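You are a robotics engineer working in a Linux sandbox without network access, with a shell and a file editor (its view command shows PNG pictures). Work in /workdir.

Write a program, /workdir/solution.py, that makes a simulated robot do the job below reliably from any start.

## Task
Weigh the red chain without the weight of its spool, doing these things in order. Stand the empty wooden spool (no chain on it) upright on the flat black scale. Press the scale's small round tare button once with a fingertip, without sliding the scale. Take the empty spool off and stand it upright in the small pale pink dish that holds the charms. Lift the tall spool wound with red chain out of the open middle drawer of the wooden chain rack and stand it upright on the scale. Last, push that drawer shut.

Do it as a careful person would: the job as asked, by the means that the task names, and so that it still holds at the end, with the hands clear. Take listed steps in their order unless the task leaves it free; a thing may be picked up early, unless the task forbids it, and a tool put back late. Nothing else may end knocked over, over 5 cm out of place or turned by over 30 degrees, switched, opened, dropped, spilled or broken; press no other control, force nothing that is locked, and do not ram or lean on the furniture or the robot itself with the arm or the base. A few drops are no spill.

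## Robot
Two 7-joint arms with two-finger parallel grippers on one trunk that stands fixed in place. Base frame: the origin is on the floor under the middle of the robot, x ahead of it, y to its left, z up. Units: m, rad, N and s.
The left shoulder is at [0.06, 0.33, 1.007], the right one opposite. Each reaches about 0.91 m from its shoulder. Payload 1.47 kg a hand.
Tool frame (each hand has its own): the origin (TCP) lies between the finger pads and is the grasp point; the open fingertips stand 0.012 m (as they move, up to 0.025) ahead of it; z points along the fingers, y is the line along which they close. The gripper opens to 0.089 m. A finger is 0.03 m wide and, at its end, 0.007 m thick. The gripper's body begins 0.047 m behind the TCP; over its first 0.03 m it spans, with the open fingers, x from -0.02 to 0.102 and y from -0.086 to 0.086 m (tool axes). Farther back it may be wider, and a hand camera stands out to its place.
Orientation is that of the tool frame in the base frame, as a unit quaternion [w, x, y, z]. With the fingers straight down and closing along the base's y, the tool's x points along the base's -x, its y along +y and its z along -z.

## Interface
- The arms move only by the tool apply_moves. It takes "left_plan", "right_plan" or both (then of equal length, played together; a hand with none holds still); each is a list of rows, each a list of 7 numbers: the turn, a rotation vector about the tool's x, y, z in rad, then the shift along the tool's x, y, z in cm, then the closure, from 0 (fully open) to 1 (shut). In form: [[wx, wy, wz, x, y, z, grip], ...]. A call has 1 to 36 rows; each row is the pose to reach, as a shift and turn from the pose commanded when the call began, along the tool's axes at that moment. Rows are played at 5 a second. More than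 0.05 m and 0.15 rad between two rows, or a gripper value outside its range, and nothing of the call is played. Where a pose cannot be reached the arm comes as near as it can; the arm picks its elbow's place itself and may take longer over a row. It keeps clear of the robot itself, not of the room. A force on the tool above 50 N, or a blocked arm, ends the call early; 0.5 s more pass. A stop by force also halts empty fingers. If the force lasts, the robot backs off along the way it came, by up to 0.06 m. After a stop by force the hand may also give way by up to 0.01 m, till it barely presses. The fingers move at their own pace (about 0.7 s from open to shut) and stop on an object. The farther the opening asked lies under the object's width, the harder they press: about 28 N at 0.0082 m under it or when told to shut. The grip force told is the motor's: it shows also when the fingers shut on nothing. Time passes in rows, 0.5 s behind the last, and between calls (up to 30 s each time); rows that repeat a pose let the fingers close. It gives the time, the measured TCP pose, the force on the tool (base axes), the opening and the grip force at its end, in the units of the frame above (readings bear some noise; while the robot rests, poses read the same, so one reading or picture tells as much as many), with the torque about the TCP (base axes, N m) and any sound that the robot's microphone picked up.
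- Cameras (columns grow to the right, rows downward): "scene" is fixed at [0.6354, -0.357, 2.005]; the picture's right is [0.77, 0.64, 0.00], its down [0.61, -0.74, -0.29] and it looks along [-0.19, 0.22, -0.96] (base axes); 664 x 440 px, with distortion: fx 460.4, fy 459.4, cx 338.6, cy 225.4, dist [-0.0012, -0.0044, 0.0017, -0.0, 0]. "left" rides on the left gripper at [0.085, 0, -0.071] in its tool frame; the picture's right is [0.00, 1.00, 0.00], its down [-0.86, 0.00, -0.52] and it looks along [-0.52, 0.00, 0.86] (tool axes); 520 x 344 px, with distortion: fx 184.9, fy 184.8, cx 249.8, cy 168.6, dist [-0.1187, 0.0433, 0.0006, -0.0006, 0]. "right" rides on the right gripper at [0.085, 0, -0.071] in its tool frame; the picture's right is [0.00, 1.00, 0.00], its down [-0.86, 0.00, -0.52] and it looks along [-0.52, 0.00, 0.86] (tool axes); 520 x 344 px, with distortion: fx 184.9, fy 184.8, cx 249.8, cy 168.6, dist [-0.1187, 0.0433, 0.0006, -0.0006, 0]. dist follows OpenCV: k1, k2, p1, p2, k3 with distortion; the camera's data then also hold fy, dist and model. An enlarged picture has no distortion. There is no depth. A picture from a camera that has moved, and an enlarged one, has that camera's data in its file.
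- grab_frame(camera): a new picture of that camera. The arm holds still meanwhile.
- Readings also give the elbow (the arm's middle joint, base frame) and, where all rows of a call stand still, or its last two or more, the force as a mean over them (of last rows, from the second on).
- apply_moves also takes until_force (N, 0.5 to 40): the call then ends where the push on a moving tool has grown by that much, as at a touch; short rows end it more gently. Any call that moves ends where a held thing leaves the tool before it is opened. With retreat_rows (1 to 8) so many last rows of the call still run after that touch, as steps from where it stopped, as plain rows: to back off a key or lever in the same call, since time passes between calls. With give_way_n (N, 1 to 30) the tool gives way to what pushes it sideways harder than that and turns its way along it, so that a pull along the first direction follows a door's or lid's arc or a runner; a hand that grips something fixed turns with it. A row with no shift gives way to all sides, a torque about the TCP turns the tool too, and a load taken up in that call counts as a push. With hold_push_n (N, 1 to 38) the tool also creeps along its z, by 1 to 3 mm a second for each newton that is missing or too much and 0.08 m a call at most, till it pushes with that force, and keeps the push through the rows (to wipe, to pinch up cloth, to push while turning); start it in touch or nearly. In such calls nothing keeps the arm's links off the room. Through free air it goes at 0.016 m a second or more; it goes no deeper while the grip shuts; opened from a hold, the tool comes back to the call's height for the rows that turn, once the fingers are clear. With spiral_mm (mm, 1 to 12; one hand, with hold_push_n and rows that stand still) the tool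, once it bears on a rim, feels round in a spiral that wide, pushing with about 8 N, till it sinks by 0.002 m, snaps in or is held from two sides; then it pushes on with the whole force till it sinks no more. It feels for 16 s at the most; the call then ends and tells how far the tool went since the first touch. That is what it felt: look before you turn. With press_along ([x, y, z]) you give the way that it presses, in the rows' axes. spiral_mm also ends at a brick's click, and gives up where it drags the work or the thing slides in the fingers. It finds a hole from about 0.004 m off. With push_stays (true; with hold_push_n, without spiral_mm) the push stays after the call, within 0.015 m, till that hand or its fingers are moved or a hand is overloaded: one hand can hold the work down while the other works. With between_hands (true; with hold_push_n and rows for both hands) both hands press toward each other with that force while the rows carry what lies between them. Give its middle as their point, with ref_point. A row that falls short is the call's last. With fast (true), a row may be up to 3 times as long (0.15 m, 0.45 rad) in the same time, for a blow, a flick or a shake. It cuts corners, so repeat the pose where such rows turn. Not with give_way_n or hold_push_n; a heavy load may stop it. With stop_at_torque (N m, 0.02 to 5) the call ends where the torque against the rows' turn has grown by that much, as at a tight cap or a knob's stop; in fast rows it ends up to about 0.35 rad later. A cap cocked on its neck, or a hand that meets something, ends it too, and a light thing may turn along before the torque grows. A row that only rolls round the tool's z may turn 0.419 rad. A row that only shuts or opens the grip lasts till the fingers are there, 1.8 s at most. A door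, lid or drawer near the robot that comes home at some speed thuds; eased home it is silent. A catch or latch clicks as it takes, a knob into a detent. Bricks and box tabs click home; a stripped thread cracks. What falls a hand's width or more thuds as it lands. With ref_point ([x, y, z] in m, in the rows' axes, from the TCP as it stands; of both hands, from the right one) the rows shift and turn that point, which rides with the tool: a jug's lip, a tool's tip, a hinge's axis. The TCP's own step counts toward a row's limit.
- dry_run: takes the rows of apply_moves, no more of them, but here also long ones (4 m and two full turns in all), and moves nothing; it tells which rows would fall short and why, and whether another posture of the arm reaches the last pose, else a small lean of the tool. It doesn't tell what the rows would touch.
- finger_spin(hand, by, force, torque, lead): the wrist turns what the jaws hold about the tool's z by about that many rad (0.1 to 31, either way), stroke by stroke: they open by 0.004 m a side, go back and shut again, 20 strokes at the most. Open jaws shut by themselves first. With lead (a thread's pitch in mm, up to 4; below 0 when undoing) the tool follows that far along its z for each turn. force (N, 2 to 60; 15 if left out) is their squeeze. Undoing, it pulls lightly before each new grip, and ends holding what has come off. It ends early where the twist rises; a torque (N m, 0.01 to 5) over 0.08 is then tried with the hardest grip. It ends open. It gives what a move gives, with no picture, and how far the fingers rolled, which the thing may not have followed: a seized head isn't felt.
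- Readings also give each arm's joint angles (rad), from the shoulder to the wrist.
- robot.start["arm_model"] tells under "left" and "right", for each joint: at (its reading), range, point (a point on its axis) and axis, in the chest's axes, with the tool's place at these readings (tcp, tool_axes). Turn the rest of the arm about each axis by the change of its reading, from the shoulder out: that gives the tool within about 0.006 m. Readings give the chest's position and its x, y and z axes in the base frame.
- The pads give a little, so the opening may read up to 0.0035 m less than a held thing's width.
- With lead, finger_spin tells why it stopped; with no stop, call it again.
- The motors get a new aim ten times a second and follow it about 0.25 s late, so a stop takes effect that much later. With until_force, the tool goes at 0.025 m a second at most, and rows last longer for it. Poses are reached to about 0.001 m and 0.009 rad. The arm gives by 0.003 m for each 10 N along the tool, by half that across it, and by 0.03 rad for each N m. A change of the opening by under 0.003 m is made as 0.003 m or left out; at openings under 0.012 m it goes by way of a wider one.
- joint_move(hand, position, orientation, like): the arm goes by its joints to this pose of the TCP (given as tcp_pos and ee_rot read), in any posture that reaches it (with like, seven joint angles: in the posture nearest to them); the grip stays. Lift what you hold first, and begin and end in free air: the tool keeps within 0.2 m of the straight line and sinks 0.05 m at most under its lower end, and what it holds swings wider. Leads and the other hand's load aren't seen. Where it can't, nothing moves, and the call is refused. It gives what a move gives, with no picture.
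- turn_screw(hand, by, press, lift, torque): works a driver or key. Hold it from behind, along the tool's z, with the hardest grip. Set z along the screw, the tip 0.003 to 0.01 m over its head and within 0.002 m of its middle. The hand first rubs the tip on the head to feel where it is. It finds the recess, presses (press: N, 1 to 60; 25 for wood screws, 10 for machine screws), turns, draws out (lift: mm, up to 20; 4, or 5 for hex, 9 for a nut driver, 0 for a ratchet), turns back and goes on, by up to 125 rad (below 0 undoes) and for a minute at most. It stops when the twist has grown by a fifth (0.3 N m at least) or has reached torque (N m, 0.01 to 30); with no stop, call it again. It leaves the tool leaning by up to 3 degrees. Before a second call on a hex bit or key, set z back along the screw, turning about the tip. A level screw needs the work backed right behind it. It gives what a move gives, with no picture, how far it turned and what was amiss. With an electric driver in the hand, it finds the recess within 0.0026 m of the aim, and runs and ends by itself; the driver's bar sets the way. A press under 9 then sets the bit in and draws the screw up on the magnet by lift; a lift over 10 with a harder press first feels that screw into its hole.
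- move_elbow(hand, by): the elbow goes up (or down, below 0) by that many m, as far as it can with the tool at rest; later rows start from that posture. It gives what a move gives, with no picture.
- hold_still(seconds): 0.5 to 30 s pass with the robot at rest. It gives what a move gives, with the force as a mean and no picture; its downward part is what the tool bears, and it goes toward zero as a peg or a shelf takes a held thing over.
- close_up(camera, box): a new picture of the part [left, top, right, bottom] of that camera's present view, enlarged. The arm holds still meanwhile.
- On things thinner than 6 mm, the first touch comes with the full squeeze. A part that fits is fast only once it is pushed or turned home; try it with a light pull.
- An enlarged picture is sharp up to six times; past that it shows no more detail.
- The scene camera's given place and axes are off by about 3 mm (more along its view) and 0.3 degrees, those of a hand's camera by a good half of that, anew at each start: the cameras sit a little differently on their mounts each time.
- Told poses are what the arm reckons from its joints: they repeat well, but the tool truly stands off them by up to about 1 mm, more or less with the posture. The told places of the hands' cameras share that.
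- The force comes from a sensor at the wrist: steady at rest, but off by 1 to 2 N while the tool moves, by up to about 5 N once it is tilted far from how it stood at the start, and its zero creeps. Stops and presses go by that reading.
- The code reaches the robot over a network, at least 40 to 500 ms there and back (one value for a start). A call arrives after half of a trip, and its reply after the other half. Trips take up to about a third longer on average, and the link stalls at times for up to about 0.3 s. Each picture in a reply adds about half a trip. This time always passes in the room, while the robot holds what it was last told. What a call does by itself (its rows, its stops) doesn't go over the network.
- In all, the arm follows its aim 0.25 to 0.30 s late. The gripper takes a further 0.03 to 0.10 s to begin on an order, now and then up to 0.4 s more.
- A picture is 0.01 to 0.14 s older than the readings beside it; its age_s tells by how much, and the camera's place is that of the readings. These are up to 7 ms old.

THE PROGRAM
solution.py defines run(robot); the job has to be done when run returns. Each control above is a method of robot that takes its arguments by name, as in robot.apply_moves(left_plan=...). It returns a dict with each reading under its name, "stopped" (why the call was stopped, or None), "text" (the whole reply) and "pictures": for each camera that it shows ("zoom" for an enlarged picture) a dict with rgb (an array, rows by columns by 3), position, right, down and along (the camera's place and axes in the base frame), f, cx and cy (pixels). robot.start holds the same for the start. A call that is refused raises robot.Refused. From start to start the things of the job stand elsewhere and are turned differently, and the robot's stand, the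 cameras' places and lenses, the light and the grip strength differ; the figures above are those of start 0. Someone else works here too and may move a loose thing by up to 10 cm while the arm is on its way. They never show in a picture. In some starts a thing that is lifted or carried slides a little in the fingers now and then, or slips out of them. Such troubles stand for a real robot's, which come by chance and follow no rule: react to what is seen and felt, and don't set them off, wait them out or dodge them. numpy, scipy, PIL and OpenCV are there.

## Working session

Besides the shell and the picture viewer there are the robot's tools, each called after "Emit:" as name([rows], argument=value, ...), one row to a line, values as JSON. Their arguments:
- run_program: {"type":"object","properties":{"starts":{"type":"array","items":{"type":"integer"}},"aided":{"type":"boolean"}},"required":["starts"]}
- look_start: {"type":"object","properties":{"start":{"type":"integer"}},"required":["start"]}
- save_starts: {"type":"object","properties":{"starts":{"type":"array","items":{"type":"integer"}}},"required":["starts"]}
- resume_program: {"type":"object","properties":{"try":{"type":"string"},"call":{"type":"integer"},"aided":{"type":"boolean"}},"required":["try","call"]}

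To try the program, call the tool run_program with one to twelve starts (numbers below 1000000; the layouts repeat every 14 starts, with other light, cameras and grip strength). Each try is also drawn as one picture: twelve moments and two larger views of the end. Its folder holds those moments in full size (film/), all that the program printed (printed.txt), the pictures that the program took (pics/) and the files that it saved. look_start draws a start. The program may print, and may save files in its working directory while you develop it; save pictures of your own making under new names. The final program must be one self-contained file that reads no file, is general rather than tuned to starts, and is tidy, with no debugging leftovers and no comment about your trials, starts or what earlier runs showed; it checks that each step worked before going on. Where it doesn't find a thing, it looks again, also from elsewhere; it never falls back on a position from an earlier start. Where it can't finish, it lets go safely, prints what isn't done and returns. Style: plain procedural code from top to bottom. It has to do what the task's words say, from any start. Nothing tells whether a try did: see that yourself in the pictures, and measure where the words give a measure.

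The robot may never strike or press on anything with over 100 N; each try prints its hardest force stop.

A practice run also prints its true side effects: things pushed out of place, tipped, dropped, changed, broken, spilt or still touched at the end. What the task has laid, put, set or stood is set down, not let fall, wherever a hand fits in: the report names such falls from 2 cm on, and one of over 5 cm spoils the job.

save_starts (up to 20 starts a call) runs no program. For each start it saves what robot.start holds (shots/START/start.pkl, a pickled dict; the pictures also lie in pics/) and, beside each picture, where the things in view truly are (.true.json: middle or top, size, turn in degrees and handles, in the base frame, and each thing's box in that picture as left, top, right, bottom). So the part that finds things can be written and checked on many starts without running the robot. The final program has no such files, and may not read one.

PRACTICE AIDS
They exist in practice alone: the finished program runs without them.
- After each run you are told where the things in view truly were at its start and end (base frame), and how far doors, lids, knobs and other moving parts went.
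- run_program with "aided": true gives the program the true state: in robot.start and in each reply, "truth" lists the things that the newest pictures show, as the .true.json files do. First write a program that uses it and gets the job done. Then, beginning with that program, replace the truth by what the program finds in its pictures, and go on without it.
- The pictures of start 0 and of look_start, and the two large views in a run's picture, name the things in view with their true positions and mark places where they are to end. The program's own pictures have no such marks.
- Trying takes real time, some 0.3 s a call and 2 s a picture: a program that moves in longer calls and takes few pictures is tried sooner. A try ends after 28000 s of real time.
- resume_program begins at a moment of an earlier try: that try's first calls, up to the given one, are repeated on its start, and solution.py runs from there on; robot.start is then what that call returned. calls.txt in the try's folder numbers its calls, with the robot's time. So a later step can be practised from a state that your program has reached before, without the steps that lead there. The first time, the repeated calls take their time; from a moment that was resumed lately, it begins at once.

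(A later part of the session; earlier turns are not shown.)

Emit:
run_program(starts=[264,265,266,267,268,269,270,271,272,273,274,275])

```text
start 264: the program ran to its end; ended at 230 s after 113 calls; force stops 0; side effects: none; picture: runs/044_start264/film.png
truly, at the start (base frame, m): empty spool middle [0.461, -0.319, 0.962], turned -114.0 degrees; bench scale pan top [0.79, -0.086, 0.958], turned 177.0 degrees; bench scale tare button middle [0.741, 0.021, 0.959], slid to -0.0 (shut 0.0, open 0.002); charm dish top [0.449, -0.21, 0.944], turned -63.0 degrees; red enamel chain spool middle [0.596, 0.352, 1.109], turned -90.0 degrees; middle chain drawer middle [0.571, 0.409, 1.106], slid to 0.125 (shut 0.0, open 0.125); bench scale middle [0.791, -0.068, 0.949], turned 177.0 degrees; green bead chain middle [0.529, 0.305, 1.123]; blue enamel chain middle [0.529, 0.325, 1.124]; red enamel chain middle [0.53, 0.345, 1.125]; rainbow enamel chain middle [0.53, 0.365, 1.127]; charm dish middle [0.449, -0.21, 0.952], turned -63.0 degrees; green enamel chain middle [0.53, 0.404, 1.126]; rose gold heart chain middle [0.69, 0.268, 1.251]; gold figaro chain middle [0.53, 0.423, 1.125]; pink bead chain spool middle [0.63, 0.297, 1.102], turned -90.0 degrees
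truly, at the end (base frame, m): empty spool middle [0.45, -0.209, 0.968], turned -49.0 degrees; bench scale pan top [0.79, -0.086, 0.958], turned 177.0 degrees; bench scale tare button middle [0.741, 0.021, 0.959], slid to -0.0 (shut 0.0, open 0.002); charm dish top [0.449, -0.21, 0.944], turned -63.0 degrees; red enamel chain spool middle [0.79, -0.085, 0.987], turned -108.0 degrees; middle chain drawer middle [0.696, 0.409, 1.106], slid to -0.0 (shut 0.0, open 0.125); bench scale middle [0.791, -0.068, 0.949], turned 177.0 degrees; long oval chain middle [0.689, 0.368, 1.245]; chunky paperclip chain middle [0.69, 0.347, 1.248]; green bead chain middle [0.654, 0.305, 1.123]; charm dish middle [0.449, -0.21, 0.952], turned -63.0 degrees; silver oval chain middle [0.633, 0.382, 0.997]
truly, parts that move: bench scale tare button slides from 0 (shut) to 2 (open) mm: -0 at the start, -0 to -0 on the way, -0 at the end; middle chain drawer slides from 0 (shut) to 125 (open) mm: 125 at the start, -0 to 125 on the way, -0 at the end; bottom chain drawer slides from 0 (shut) to 125 (open) mm: 0 at the start, 0 to 0 on the way, 0 at the end
Done.

start 265: the program ran to its end; ended at 258 s after 115 calls; force stops 0; side effects: none; picture: runs/044_start265/film.png
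truly, at the start (base frame, m): empty spool middle [0.463, -0.441, 0.962], turned 137.0 degrees; bench scale pan top [0.743, -0.172, 0.958], turned -16.0 degrees; bench scale tare button middle [0.767, -0.287, 0.959], slid to -0.0 (shut 0.0, open 0.002); charm dish top [0.688, -0.408, 0.944], turned -97.0 degrees; red enamel chain spool middle [0.646, 0.102, 1.109], turned -90.0 degrees; middle chain drawer middle [0.621, 0.159, 1.106], slid to 0.125 (shut 0.0, open 0.125); bench scale middle [0.738, -0.189, 0.949], turned -16.0 degrees; pink bead chain middle [0.579, 0.036, 1.124]; turquoise bead chain middle [0.58, 0.017, 1.125]; green bead chain middle [0.579, 0.055, 1.123]; blue enamel chain middle [0.579, 0.075, 1.124]; garnet bead chain middle [0.579, -0.004, 1.124]; red enamel chain middle [0.58, 0.095, 1.125]; rainbow enamel chain middle [0.58, 0.115, 1.127]; green enamel chain middle [0.58, 0.154, 1.126]; gold figaro chain middle [0.58, 0.173, 1.125]
truly, at the end (base frame, m): empty spool middle [0.69, -0.409, 0.968], turned 137.0 degrees; bench scale pan top [0.743, -0.172, 0.958], turned -16.0 degrees; bench scale tare button middle [0.767, -0.287, 0.959], slid to -0.0 (shut 0.0, open 0.002); charm dish top [0.688, -0.408, 0.944], turned -97.0 degrees; red enamel chain spool middle [0.744, -0.173, 0.987], turned -81.0 degrees; middle chain drawer middle [0.746, 0.159, 1.106], slid to 0.0 (shut 0.0, open 0.125); bench scale middle [0.738, -0.189, 0.949], turned -16.0 degrees
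truly, parts that move: bench scale tare button slides from 0 (shut) to 2 (open) mm: -0 at the start, -0 to -0 on the way, -0 at the end; middle chain drawer slides from 0 (shut) to 125 (open) mm: 125 at the start, -0 to 125 on the way, 0 at the end
Done.

start 266: the program ran to its end; ended at 241 s after 117 calls; force stops 0; side effects: none; picture: runs/044_start266/film.png
truly, at the start (base frame, m): empty spool middle [0.477, -0.414, 0.962], turned -57.0 degrees; bench scale pan top [0.685, -0.162, 0.958], turned 91.0 degrees; bench scale tare button middle [0.788, -0.106, 0.959], slid to -0.0 (shut 0.0, open 0.002); charm dish top [0.701, -0.33, 0.944], turned 63.0 degrees; red enamel chain spool middle [0.596, 0.152, 1.109], turned -90.0 degrees; middle chain drawer middle [0.571, 0.209, 1.106], slid to 0.125 (shut 0.0, open 0.125); bench scale middle [0.703, -0.162, 0.949], turned 91.0 degrees; green bead chain middle [0.529, 0.105, 1.123]; blue enamel chain middle [0.529, 0.125, 1.124]; red enamel chain middle [0.53, 0.145, 1.125]; rainbow enamel chain middle [0.53, 0.165, 1.127]; green enamel chain middle [0.53, 0.204, 1.126]; gold figaro chain middle [0.53, 0.223, 1.125]; gold rolo chain middle [0.529, 0.243, 1.124]; gold wheat chain middle [0.53, 0.265, 1.127]; gold cable chain middle [0.53, 0.283, 1.126]
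truly, at the end (base frame, m): empty spool middle [0.701, -0.327, 0.968], turned 23.0 degrees; bench scale pan top [0.685, -0.162, 0.958], turned 91.0 degrees; bench scale tare button middle [0.788, -0.106, 0.959], slid to -0.0 (shut 0.0, open 0.002); charm dish top [0.701, -0.33, 0.944], turned 63.0 degrees; red enamel chain spool middle [0.687, -0.16, 0.987], turned -72.0 degrees; middle chain drawer middle [0.696, 0.209, 1.106], slid to 0.0 (shut 0.0, open 0.125); bench scale middle [0.703, -0.162, 0.949], turned 91.0 degrees; posy of silk roses middle [0.613, 0.551, 1.121], turned -90.0 degrees; white glass pot middle [0.597, 0.55, 1.072], turned -90.0 degrees; gold rope chain middle [0.689, 0.367, 1.246]; small gold paperclip chain middle [0.69, 0.347, 1.248]; two-tone chain middle [0.69, 0.326, 1.248]; bunch of artificial tulips middle [0.725, 0.526, 1.208], turned -90.0 degrees; gold oval chain middle [0.688, 0.306, 1.239]
truly, parts that move: bench scale tare button slides from 0 (shut) to 2 (open) mm: -0 at the start, -0 to -0 on the way, -0 at the end; middle chain drawer slides from 0 (shut) to 125 (open) mm: 125 at the start, -0 to 125 on the way, 0 at the end
Done.

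start 267: the program ran to its end; ended at 235 s after 120 calls; force stops 0; side effects: none; picture: runs/044_start267/film.png
truly, at the start (base frame, m): empty spool middle [0.486, -0.643, 0.962], turned -53.0 degrees; bench scale pan top [0.774, -0.361, 0.958], turned -29.0 degrees; bench scale tare button middle [0.772, -0.479, 0.959], slid to -0.0 (shut 0.0, open 0.002); charm dish top [0.61, -0.653, 0.944], turned -94.0 degrees; red enamel chain spool middle [0.646, 0.052, 1.109], turned -90.0 degrees; middle chain drawer middle [0.621, 0.109, 1.106], slid to 0.125 (shut 0.0, open 0.125); bench scale middle [0.765, -0.377, 0.949], turned -29.0 degrees; blue enamel chain middle [0.579, 0.025, 1.124]; green bead chain middle [0.579, 0.005, 1.123]; red enamel chain middle [0.58, 0.045, 1.125]; rainbow enamel chain middle [0.58, 0.065, 1.127]; green enamel chain middle [0.58, 0.104, 1.126]; gold figaro chain middle [0.58, 0.123, 1.125]; gold rolo chain middle [0.579, 0.143, 1.124]; gold wheat chain middle [0.58, 0.165, 1.127]; gold cable chain middle [0.58, 0.183, 1.126]
truly, at the end (base frame, m): empty spool middle [0.612, -0.654, 0.968], turned 19.0 degrees; bench scale pan top [0.774, -0.361, 0.958], turned -29.0 degrees; bench scale tare button middle [0.772, -0.479, 0.959], slid to -0.0 (shut 0.0, open 0.002); charm dish top [0.61, -0.653, 0.944], turned -94.0 degrees; red enamel chain spool middle [0.774, -0.362, 0.987], turned -90.0 degrees; middle chain drawer middle [0.746, 0.109, 1.106], slid to 0.0 (shut 0.0, open 0.125); bench scale middle [0.765, -0.377, 0.949], turned -29.0 degrees
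truly, parts that move: bench scale tare button slides from 0 (shut) to 2 (open) mm: -0 at the start, -0 to -0 on the way, -0 at the end; middle chain drawer slides from 0 (shut) to 125 (open) mm: 125 at the start, -0 to 125 on the way, 0 at the end; bottom chain drawer slides from 0 (shut) to 125 (open) mm: 0 at the start, 0 to 0 on the way, 0 at the end
Done.

start 268: the program ran to its end; ended at 199 s after 101 calls; force stops 0; side effects: none; picture: runs/044_start268/film.png
truly, at the start (base frame, m): empty spool middle [0.59, -0.421, 0.962], turned -18.0 degrees; bench scale pan top [0.715, -0.158, 0.958], turned 10.0 degrees; bench scale tare button middle [0.787, -0.251, 0.959], slid to -0.0 (shut 0.0, open 0.002); charm dish top [0.732, -0.433, 0.944], turned -27.0 degrees; red enamel chain spool middle [0.696, 0.102, 1.109], turned -90.0 degrees; middle chain drawer middle [0.671, 0.159, 1.106], slid to 0.125 (shut 0.0, open 0.125); bench scale middle [0.718, -0.176, 0.949], turned 10.0 degrees; red enamel chain middle [0.63, 0.095, 1.125]; blue enamel chain middle [0.629, 0.075, 1.124]; green bead chain middle [0.629, 0.055, 1.123]; rainbow enamel chain middle [0.63, 0.115, 1.127]; green enamel chain middle [0.63, 0.154, 1.126]; gold figaro chain middle [0.63, 0.173, 1.125]; gold rolo chain middle [0.629, 0.193, 1.124]; gold ring chain middle [0.63, 0.253, 1.125]; double gold curb chain middle [0.63, 0.314, 1.128]
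truly, at the end (base frame, m): empty spool middle [0.733, -0.434, 0.968], turned 57.0 degrees; bench scale pan top [0.715, -0.158, 0.958], turned 10.0 degrees; bench scale tare button middle [0.787, -0.251, 0.959], slid to -0.0 (shut 0.0, open 0.002); charm dish top [0.732, -0.433, 0.944], turned -27.0 degrees; red enamel chain spool middle [0.689, -0.162, 0.987], turned -129.0 degrees; middle chain drawer middle [0.796, 0.159, 1.106], slid to 0.0 (shut 0.0, open 0.125); bench scale middle [0.718, -0.176, 0.949], turned 10.0 degrees; posy of silk roses middle [0.713, 0.501, 1.121], turned -90.0 degrees
truly, parts that move: bench scale tare button slides from 0 (shut) to 2 (open) mm: -0 at the start, -0 to -0 on the way, -0 at the end; middle chain drawer slides from 0 (shut) to 125 (open) mm: 125 at the start, -0 to 125 on the way, 0 at the end; bottom chain drawer slides from 0 (shut) to 125 (open) mm: 0 at the start, 0 to 0 on the way, 0 at the end
Done.

start 269: the program ran to its end; ended at 214 s after 104 calls; force stops 0; side effects: none; picture: runs/044_start269/film.png
truly, at the start (base frame, m): empty spool middle [0.497, -0.336, 0.962], turned -172.0 degrees; bench scale pan top [0.594, 0.042, 0.958], turned 81.0 degrees; bench scale tare button middle [0.706, 0.079, 0.959], slid to -0.0 (shut 0.0, open 0.002); charm dish top [0.857, -0.156, 0.944], turned 33.0 degrees; red enamel chain spool middle [0.596, 0.352, 1.109], turned -90.0 degrees; middle chain drawer middle [0.571, 0.409, 1.106], slid to 0.125 (shut 0.0, open 0.125); bench scale middle [0.612, 0.039, 0.949], turned 81.0 degrees; green bead chain middle [0.529, 0.305, 1.123]; blue enamel chain middle [0.529, 0.325, 1.124]; red enamel chain middle [0.53, 0.345, 1.125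]; rainbow enamel chain middle [0.53, 0.365, 1.127]; green enamel chain middle [0.53, 0.404, 1.126]; gold figaro chain middle [0.53, 0.423, 1.125]; gold rolo chain middle [0.53, 0.443, 1.124]; gold wheat chain middle [0.53, 0.465, 1.127]; pink bead chain spool middle [0.63, 0.297, 1.102], turned -90.0 degrees
truly, at the end (base frame, m): empty spool middle [0.859, -0.156, 0.968], turned 177.0 degrees; bench scale pan top [0.594, 0.042, 0.958], turned 81.0 degrees; bench scale tare button middle [0.706, 0.079, 0.959], slid to -0.0 (shut 0.0, open 0.002); charm dish top [0.857, -0.156, 0.944], turned 33.0 degrees; red enamel chain spool middle [0.595, 0.042, 0.987], turned -98.0 degrees; middle chain drawer middle [0.696, 0.409, 1.106], slid to 0.0 (shut 0.0, open 0.125); bench scale middle [0.612, 0.039, 0.949], turned 81.0 degrees; posy of silk roses middle [0.614, 0.751, 1.121], turned -90.0 degrees; silver oval chain middle [0.633, 0.382, 0.997]
truly, parts that move: bench scale tare button slides from 0 (shut) to 2 (open) mm: -0 at the start, -0 to -0 on the way, -0 at the end; middle chain drawer slides from 0 (shut) to 125 (open) mm: 125 at the start, -0 to 125 on the way, 0 at the end; bottom chain drawer slides from 0 (shut) to 125 (open) mm: 0 at the start, 0 to 0 on the way, 0 at the end; top chain drawer slides from 0 (shut) to 125 (open) mm: 0 at the start, 0 to 0 on the way, 0 at the end
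Done.

start 270: the program ran to its end; ended at 202 s after 140 calls; force stops 0; side effects: middle spool tipped; picture: runs/044_start270/film.png
truly, at the start (base frame, m): empty spool middle [0.712, -0.081, 0.962], turned -15.0 degrees; bench scale pan top [0.6, 0.328, 0.958], turned -132.0 degrees; bench scale tare button middle [0.486, 0.356, 0.959], slid to -0.0 (shut 0.0, open 0.002); charm dish top [0.637, 0.053, 0.944], turned 133.0 degrees; red enamel chain spool middle [0.385, 0.529, 1.109], turned -45.0 degrees; middle chain drawer middle [0.326, 0.552, 1.106], slid to 0.125 (shut 0.0, open 0.125); bench scale middle [0.587, 0.34, 0.949], turned -132.0 degrees; turquoise bead chain middle [0.398, 0.422, 1.125]; garnet bead chain middle [0.412, 0.407, 1.124]; pink bead chain middle [0.384, 0.435, 1.124]; green bead chain middle [0.37, 0.449, 1.123]; blue enamel chain middle [0.356, 0.463, 1.124]; red enamel chain middle [0.343, 0.477, 1.125]; rainbow enamel chain middle [0.329, 0.491, 1.127]; green enamel chain middle [0.301, 0.519, 1.126]; gold figaro chain middle [0.287, 0.532, 1.125]
truly, at the end (base frame, m): empty spool middle [0.637, 0.056, 0.968], turned 53.0 degrees; bench scale pan top [0.6, 0.328, 0.958], turned -132.0 degrees; bench scale tare button middle [0.486, 0.356, 0.959], slid to -0.0 (shut 0.0, open 0.002); charm dish top [0.637, 0.053, 0.944], turned 133.0 degrees; red enamel chain spool middle [0.401, 0.49, 1.094], turned -164.0 degrees; middle chain drawer middle [0.326, 0.552, 1.106], slid to 0.125 (shut 0.0, open 0.125); bench scale middle [0.587, 0.34, 0.949], turned -132.0 degrees; gold figaro chain middle [0.287, 0.532, 1.125]; gold rolo chain middle [0.273, 0.546, 1.124]; gold wheat chain middle [0.258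, 0.562, 1.127]; green bead chain middle [0.37, 0.449, 1.123]; gold ring chain middle [0.23, 0.589, 1.125]; green enamel chain spool middle [0.336, 0.578, 1.102], turned -45.0 degrees; gold rolo chain spool middle [0.309, 0.602, 1.102], turned -45.0 degrees; small bag of jump rings middle [0.326, 0.608, 1.111], turned 76.0 degrees; right looped gold chain middle [0.344, 0.478, 1.064]
truly, parts that move: bench scale tare button slides from 0 (shut) to 2 (open) mm: -0 at the start, -0 to -0 on the way, -0 at the end; middle chain drawer slides from 0 (shut) to 125 (open) mm: 125 at the start, 125 to 125 on the way, 125 at the end
Stopped: the red spool is nowhere to be seen. Not done: stand the red spool on the scale, shut the drawer, check the spools.

start 271: the program ran to its end; ended at 225 s after 118 calls; force stops 0; side effects: none; picture: runs/044_start271/film.png
truly, at the start (base frame, m): empty spool middle [0.499, -0.332, 0.962], turned 133.0 degrees; bench scale pan top [0.765, -0.054, 0.958], turned -36.0 degrees; bench scale tare button middle [0.747, -0.17, 0.959], slid to -0.0 (shut 0.0, open 0.002); charm dish top [0.804, -0.286, 0.944], turned -26.0 degrees; red enamel chain spool middle [0.596, 0.252, 1.109], turned -90.0 degrees; middle chain drawer middle [0.571, 0.309, 1.106], slid to 0.125 (shut 0.0, open 0.125); bench scale middle [0.754, -0.068, 0.949], turned -36.0 degrees; green bead chain middle [0.529, 0.205, 1.123]; blue enamel chain middle [0.529, 0.225, 1.124]; red enamel chain middle [0.53, 0.245, 1.125]; rainbow enamel chain middle [0.53, 0.265, 1.127]; green enamel chain middle [0.53, 0.304, 1.126]; gold figaro chain middle [0.53, 0.323, 1.125]; gold rolo chain middle [0.53, 0.343, 1.124]; pink bead chain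 spool middle [0.63, 0.197, 1.102], turned -90.0 degrees; gold wheat chain middle [0.53, 0.365, 1.127]
truly, at the end (base frame, m): empty spool middle [0.804, -0.283, 0.968], turned 179.0 degrees; bench scale pan top [0.765, -0.054, 0.958], turned -36.0 degrees; bench scale tare button middle [0.747, -0.17, 0.959], slid to -0.0 (shut 0.0, open 0.002); charm dish top [0.804, -0.286, 0.944], turned -26.0 degrees; red enamel chain spool middle [0.766, -0.056, 0.987], turned -63.0 degrees; middle chain drawer middle [0.696, 0.309, 1.106], slid to 0.0 (shut 0.0, open 0.125); bench scale middle [0.754, -0.068, 0.949], turned -36.0 degrees
truly, parts that move: bench scale tare button slides from 0 (shut) to 2 (open) mm: -0 at the start, -0 to -0 on the way, -0 at the end; middle chain drawer slides from 0 (shut) to 125 (open) mm: 125 at the start, -0 to 125 on the way, 0 at the end; bottom chain drawer slides from 0 (shut) to 125 (open) mm: 0 at the start, 0 to 0 on the way, 0 at the end; top chain drawer slides from 0 (shut) to 125 (open) mm: 0 at the start, 0 to 0 on the way, 0 at the end
Done.

start 272: the program ran to its end; ended at 213 s after 102 calls; force stops 0; side effects: none; picture: runs/044_start272/film.png
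truly, at the start (base frame, m): empty spool middle [0.488, -0.265, 0.962], turned -140.0 degrees; bench scale pan top [0.782, 0.121, 0.958], turned -61.0 degrees; bench scale tare button middle [0.718, 0.022, 0.959], slid to -0.0 (shut 0.0, open 0.002); charm dish top [0.834, -0.125, 0.944], turned 99.0 degrees; red enamel chain spool middle [0.646, 0.402, 1.109], turned -90.0 degrees; middle chain drawer middle [0.621, 0.459, 1.106], slid to 0.125 (shut 0.0, open 0.125); bench scale middle [0.766, 0.112, 0.949], turned -61.0 degrees; green bead chain middle [0.579, 0.355, 1.123]; blue enamel chain middle [0.579, 0.375, 1.124]; red enamel chain middle [0.58, 0.395, 1.125]; rainbow enamel chain middle [0.58, 0.415, 1.127]
truly, at the end (base frame, m): empty spool middle [0.837, -0.125, 0.968], turned -60.0 degrees; bench scale pan top [0.782, 0.121, 0.958], turned -61.0 degrees; bench scale tare button middle [0.718, 0.022, 0.959], slid to -0.0 (shut 0.0, open 0.002); charm dish top [0.834, -0.125, 0.944], turned 99.0 degrees; red enamel chain spool middle [0.786, 0.12, 0.987], turned -91.0 degrees; middle chain drawer middle [0.746, 0.459, 1.106], slid to -0.0 (shut 0.0, open 0.125); bench scale middle [0.766, 0.112, 0.949], turned -61.0 degrees
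truly, parts that move: bench scale tare button slides from 0 (shut) to 2 (open) mm: -0 at the start, -0 to -0 on the way, -0 at the end; middle chain drawer slides from 0 (shut) to 125 (open) mm: 125 at the start, -0 to 125 on the way, -0 at the end
Done.

start 273: the program ran to its end; ended at 212 s after 104 calls; force stops 0; side effects: none; picture: runs/044_start273/film.png
truly, at the start (base frame, m): empty spool middle [0.481, -0.198, 0.962], turned -154.0 degrees; bench scale pan top [0.783, 0.088, 0.958], turned -81.0 degrees; bench scale tare button middle [0.689, 0.017, 0.959], slid to -0.0 (shut 0.0, open 0.002); charm dish top [0.67, -0.17, 0.944], turned -115.0 degrees; red enamel chain spool middle [0.596, 0.352, 1.109], turned -90.0 degrees; middle chain drawer middle [0.571, 0.409, 1.106], slid to 0.125 (shut 0.0, open 0.125); bench scale middle [0.765, 0.085, 0.949], turned -81.0 degrees; green bead chain middle [0.529, 0.305, 1.123]; blue enamel chain middle [0.529, 0.325, 1.124]; red enamel chain middle [0.53, 0.345, 1.125]; rainbow enamel chain middle [0.53, 0.365, 1.127]; green enamel chain middle [0.53, 0.404, 1.126]; gold figaro chain middle [0.53, 0.423, 1.125]; gold rolo chain middle [0.53, 0.443, 1.124]; gold wheat chain middle [0.53, 0.465, 1.127]; pink bead chain spool middle [0.63, 0.297, 1.102], turned -90.0 degrees
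truly, at the end (base frame, m): empty spool middle [0.673, -0.168, 0.968], turned -149.0 degrees; bench scale pan top [0.783, 0.088, 0.958], turned -81.0 degrees; bench scale tare button middle [0.689, 0.017, 0.959], slid to -0.0 (shut 0.0, open 0.002); charm dish top [0.67, -0.17, 0.944], turned -115.0 degrees; red enamel chain spool middle [0.758, 0.09, 0.987], turned -70.0 degrees; middle chain drawer middle [0.696, 0.409, 1.106], slid to 0.0 (shut 0.0, open 0.125); bench scale middle [0.765, 0.085, 0.949], turned -81.0 degrees; gold figaro chain middle [0.655, 0.423, 1.125]; green enamel chain middle [0.655, 0.404, 1.126]; gold twist chain middle [0.689, 0.426, 1.246]; gold heart chain middle [0.689, 0.406, 1.244]; gold disc chain middle [0.69, 0.387, 1.248]; long oval chain middle [0.689, 0.368, 1.245]; chunky paperclip chain middle [0.69, 0.347, 1.248]; green bead chain middle [0.654, 0.305, 1.123]; rose gold oval chain middle [0.69, 0.308, 1.249]
truly, parts that move: bench scale tare button slides from 0 (shut) to 2 (open) mm: -0 at the start, -0 to -0 on the way, -0 at the end; middle chain drawer slides from 0 (shut) to 125 (open) mm: 125 at the start, -0 to 125 on the way, 0 at the end
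Done.

start 274: the program ran to its end; ended at 182 s after 104 calls; force stops 0; side effects: none; picture: runs/044_start274/film.png
truly, at the start (base frame, m): empty spool middle [0.754, 0.056, 0.962], turned -143.0 degrees; bench scale pan top [0.6, 0.387, 0.958], turned 49.0 degrees; bench scale tare button middle [0.714, 0.36, 0.959], slid to -0.0 (shut 0.0, open 0.002); charm dish top [0.862, 0.339, 0.944], turned 51.0 degrees; red enamel chain spool middle [0.42, 0.564, 1.109], turned -45.0 degrees; middle chain drawer middle [0.362, 0.587, 1.106], slid to 0.125 (shut 0.0, open 0.125); bench scale middle [0.613, 0.375, 0.949], turned 49.0 degrees; green bead chain middle [0.406, 0.484, 1.123]; blue enamel chain middle [0.392, 0.498, 1.124]; red enamel chain middle [0.378, 0.512, 1.125]; rainbow enamel chain middle [0.364, 0.527, 1.127]; green enamel chain middle [0.337, 0.554, 1.126]; gold figaro chain middle [0.323, 0.567, 1.125]; gold rolo chain middle [0.309, 0.581, 1.124]; gold wheat chain middle [0.294, 0.597, 1.127]; gold cable chain middle [0.28, 0.61, 1.126]
truly, at the end (base frame, m): empty spool middle [0.866, 0.338, 0.968], turned -47.0 degrees; bench scale pan top [0.6, 0.387, 0.958], turned 49.0 degrees; bench scale tare button middle [0.714, 0.36, 0.959], slid to -0.0 (shut 0.0, open 0.002); charm dish top [0.862, 0.339, 0.944], turned 51.0 degrees; red enamel chain spool middle [0.597, 0.386, 0.987], turned -25.0 degrees; middle chain drawer middle [0.45, 0.675, 1.106], slid to -0.0 (shut 0.0, open 0.125); bench scale middle [0.613, 0.375, 0.949], turned 49.0 degrees; green enamel chain middle [0.425, 0.642, 1.126]; rainbow enamel chain middle [0.453, 0.615, 1.127]; gold heart chain middle [0.447, 0.668, 1.244]; gold figaro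 chain middle [0.411, 0.656, 1.125]; gold disc chain middle [0.461, 0.656, 1.248]; long oval chain middle [0.474, 0.642, 1.245]; gold twist chain middle [0.433, 0.683, 1.246]; red enamel chain middle [0.467, 0.601, 1.125]; gold rolo chain middle [0.397, 0.67, 1.124]
truly, parts that move: bench scale tare button slides from 0 (shut) to 2 (open) mm: -0 at the start, -0 to -0 on the way, -0 at the end; middle chain drawer slides from 0 (shut) to 125 (open) mm: 125 at the start, -0 to 125 on the way, -0 at the end
Done.

start 275: the program ran to its end; ended at 227 s after 102 calls; force stops 0; side effects: none; picture: runs/044_start275/film.png
truly, at the start (base frame, m): empty spool middle [0.654, -0.044, 0.962], turned 90.0 degrees; bench scale pan top [0.684, 0.313, 0.958], turned 19.0 degrees; bench scale tare button middle [0.77, 0.233, 0.959], slid to -0.0 (shut 0.0, open 0.002); charm dish top [0.814, -0.073, 0.944], turned 16.0 degrees; red enamel chain spool middle [0.385, 0.458, 1.109], turned -45.0 degrees; middle chain drawer middle [0.326, 0.481, 1.106], slid to 0.125 (shut 0.0, open 0.125); bench scale middle [0.69, 0.296, 0.949], turned 19.0 degrees; pink bead chain middle [0.384, 0.365, 1.124]; turquoise bead chain middle [0.398, 0.352, 1.125]; green bead chain middle [0.37, 0.378, 1.123]; blue enamel chain middle [0.356, 0.392, 1.124]; red enamel chain middle [0.343, 0.406, 1.125]; garnet bead chain middle [0.412, 0.337, 1.124]; rainbow enamel chain middle [0.329, 0.421, 1.127]; gold paperclip chain middle [0.314, 0.435, 1.127]; green enamel chain middle [0.301, 0.448, 1.126]
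truly, at the end (base frame, m): empty spool middle [0.817, -0.075, 0.968], turned 40.0 degrees; bench scale pan top [0.684, 0.313, 0.958], turned 19.0 degrees; bench scale tare button middle [0.77, 0.233, 0.959], slid to -0.0 (shut 0.0, open 0.002); charm dish top [0.814, -0.073, 0.944], turned 16.0 degrees; red enamel chain spool middle [0.684, 0.313, 0.987], turned -32.0 degrees; middle chain drawer middle [0.415, 0.569, 1.106], slid to -0.0 (shut 0.0, open 0.125); bench scale middle [0.69, 0.296, 0.949], turned 19.0 degrees; gold figaro chain middle [0.376, 0.55, 1.125]; green enamel chain middle [0.39, 0.537, 1.126]; chunky paperclip chain middle [0.455, 0.521, 1.248]; pearl chain middle [0.468, 0.507, 1.247]; red enamel chain middle [0.431, 0.495, 1.125]; top chain drawer middle [0.44, 0.594, 1.23], slid to 0.0 (shut 0.0, open 0.125); rose gold oval chain middle [0.482, 0.494, 1.249]; blue enamel chain middle [0.445, 0.481, 1.124]; rose gold paperclip chain middle [0.495, 0.481, 1.251]
truly, parts that move: bench scale tare button slides from 0 (shut) to 2 (open) mm: -0 at the start, -0 to -0 on the way, -0 at the end; middle chain drawer slides from 0 (shut) to 125 (open) mm: 125 at the start, -0 to 125 on the way, -0 at the end; top chain drawer slides from 0 (shut) to 125 (open) mm: 0 at the start, 0 to 0 on the way, 0 at the end
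Done.
```

```bash
cd /workdir; sed -n '60,95p' runs/044_start270/calls.txt | tr '\n' ';' | cut -c1-900; ls runs/044_start270/pics | grep png | sed -n '22,60p' | tr '\n' ' '; ls runs/044_start270/film
```

```text
60 113.8 s apply_moves;61 116.3 s apply_moves;62 116.4 s grab_frame;63 116.6 s grab_frame;64 117.0 s close_up;65 118.8 s apply_moves;66 123.5 s apply_moves;67 123.6 s grab_frame;68 124.0 s close_up;69 124.2 s close_up;70 126.2 s apply_moves;71 128.3 s apply_moves;72 128.4 s grab_frame;73 128.8 s close_up;74 129.1 s grab_frame;75 138.3 s apply_moves;76 140.8 s apply_moves;77 142.6 s apply_moves;78 144.2 s apply_moves;79 146.0 s apply_moves;80 150.7 s apply_moves;81 153.3 s hold_still;82 153.4 s grab_frame;83 153.8 s close_up;84 154.0 s close_up;85 154.3 s close_up;86 154.6 s close_up;87 154.8 s close_up;88 155.0 s close_up;89 155.2 s close_up;90 159.0 s apply_moves;91 160.8 s move_elbow;92 160.9 s grab_frame;93 161.3 s close_up;94 161.6 s close_up;95 161.9 s close_up;
059_left.png 060_zoom.png 069_left.png 071_left.png 079_left.png 080_left.png 081_zoom.png 085_left.png 086_zoom.png 087_zoom.png 090_left.png 091_zoom.png 092_left.png 102_scene.png 103_zoom.png 104_zoom.png 105_zoom.png 106_zoom.png 107_zoom.png 108_zoom.png 109_zoom.png 112_scene.png 113_zoom.png 114_zoom.png 115_zoom.png 116_zoom.png 117_zoom.png 118_zoom.png 119_zoom.png 122_left.png 123_zoom.png 124_zoom.png 125_zoom.png 126_zoom.png 127_zoom.png 128_zoom.png 131_left.png 132_zoom.png 133_zoom.png 00_0s.png
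01_3s.png
02_8s.png
03_25s.png
04_49s.png
05_68s.png
06_81s.png
07_101s.png
08_123s.png
09_153s.png
10_172s.png
11_202s.png
```

View /workdir/runs/044_start270/film.png

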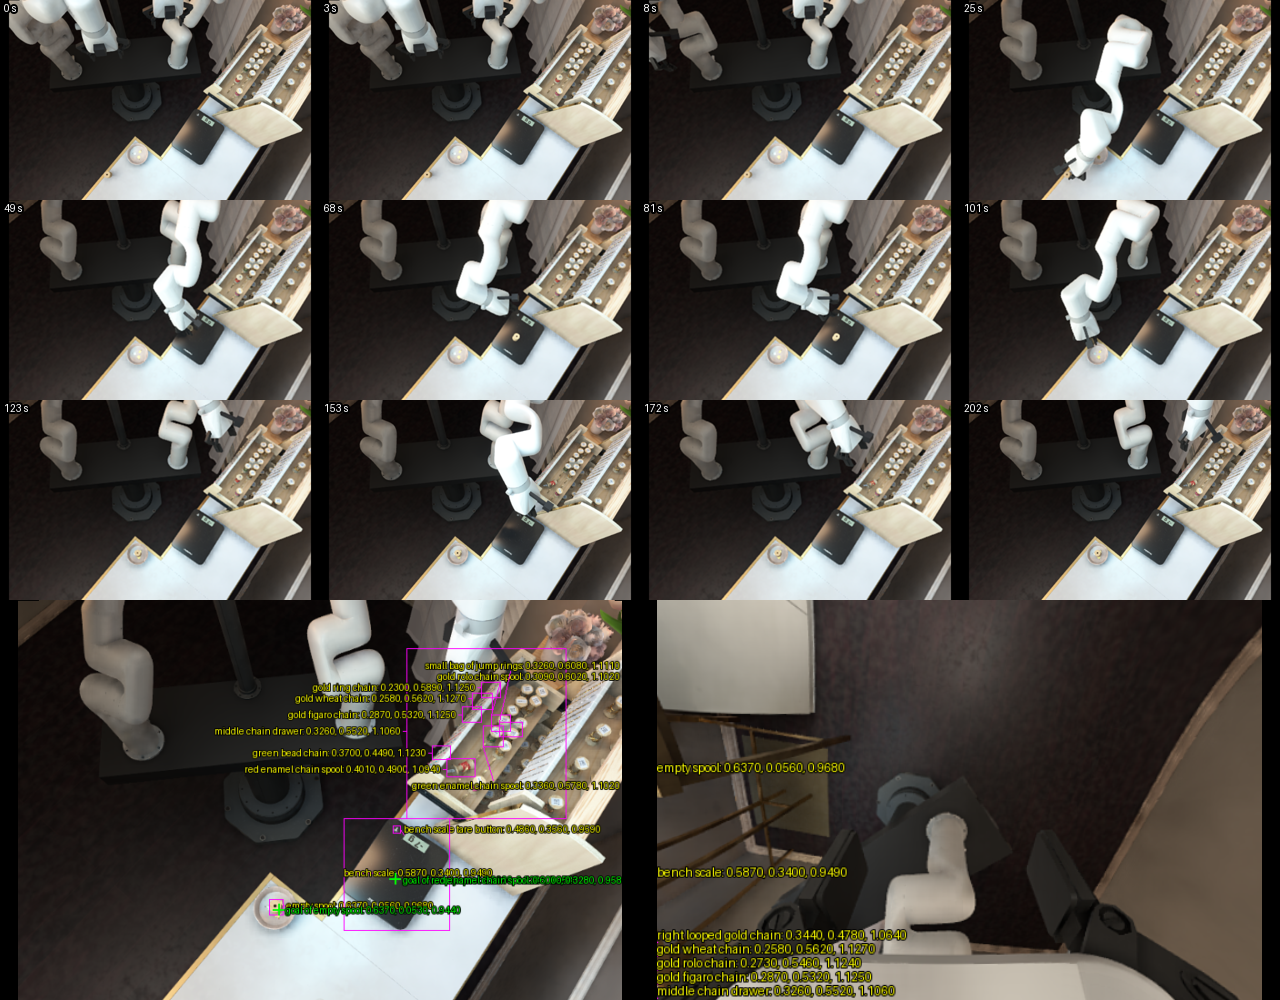

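```bash
cd /workdir; python3 - <<'EOF'
import cv2,numpy as np,glob
fs=['122_left','123_zoom','124_zoom','113_zoom']
ims=[cv2.resize(cv2.imread(f'runs/044_start270/pics/{f}.png'),(660,440)) for f in fs]
cv2.imwrite('tmp/a.png',np.vstack([np.hstack(ims[:2]),np.hstack(ims[2:])]))
EOF
grep -h "^at " runs/*/printed.txt | grep "tilt" | cut -c1-110 | head -40
```

```text
at 0.121 x -0.006 y 0.124 z 0.029 tilt 0 yaw -94 age 63 pic 13
at 0.106 x -0.017 y 0.177 z 0.014 tilt 90 yaw -148 age 74 pic 13
at 0.119 x -0.041 y 0.187 z 0.014 tilt 90 yaw -164 age 61 pic 13
at 0.078 x -0.001 y 0.148 z 0.029 tilt 0 yaw -93 age 59 pic 16
at 0.134 x 0.047 y 0.118 z 0.013 tilt 90 yaw -87 age 56 pic 13
at 0.040 x 0.001 y 0.151 z 0.029 tilt 0 yaw -89 age 65 pic 13
at 0.039 x -0.001 y 0.147 z 0.029 tilt 0 yaw -92 age 61 pic 13
at 0.125 x -0.029 y 0.143 z 0.013 tilt 90 yaw 157 age 63 pic 13
at 0.180 x -0.005 y 0.074 z 0.029 tilt 0 yaw -95 age 66 pic 13
at 0.076 x -0.037 y 0.122 z 0.013 tilt 90 yaw 134 age 68 pic 13
at 0.161 x -0.027 y 0.126 z 0.014 tilt 90 yaw -203 age 58 pic 13
at 0.185 x -0.007 y 0.058 z 0.029 tilt 0 yaw -72 age 73 pic 13
```

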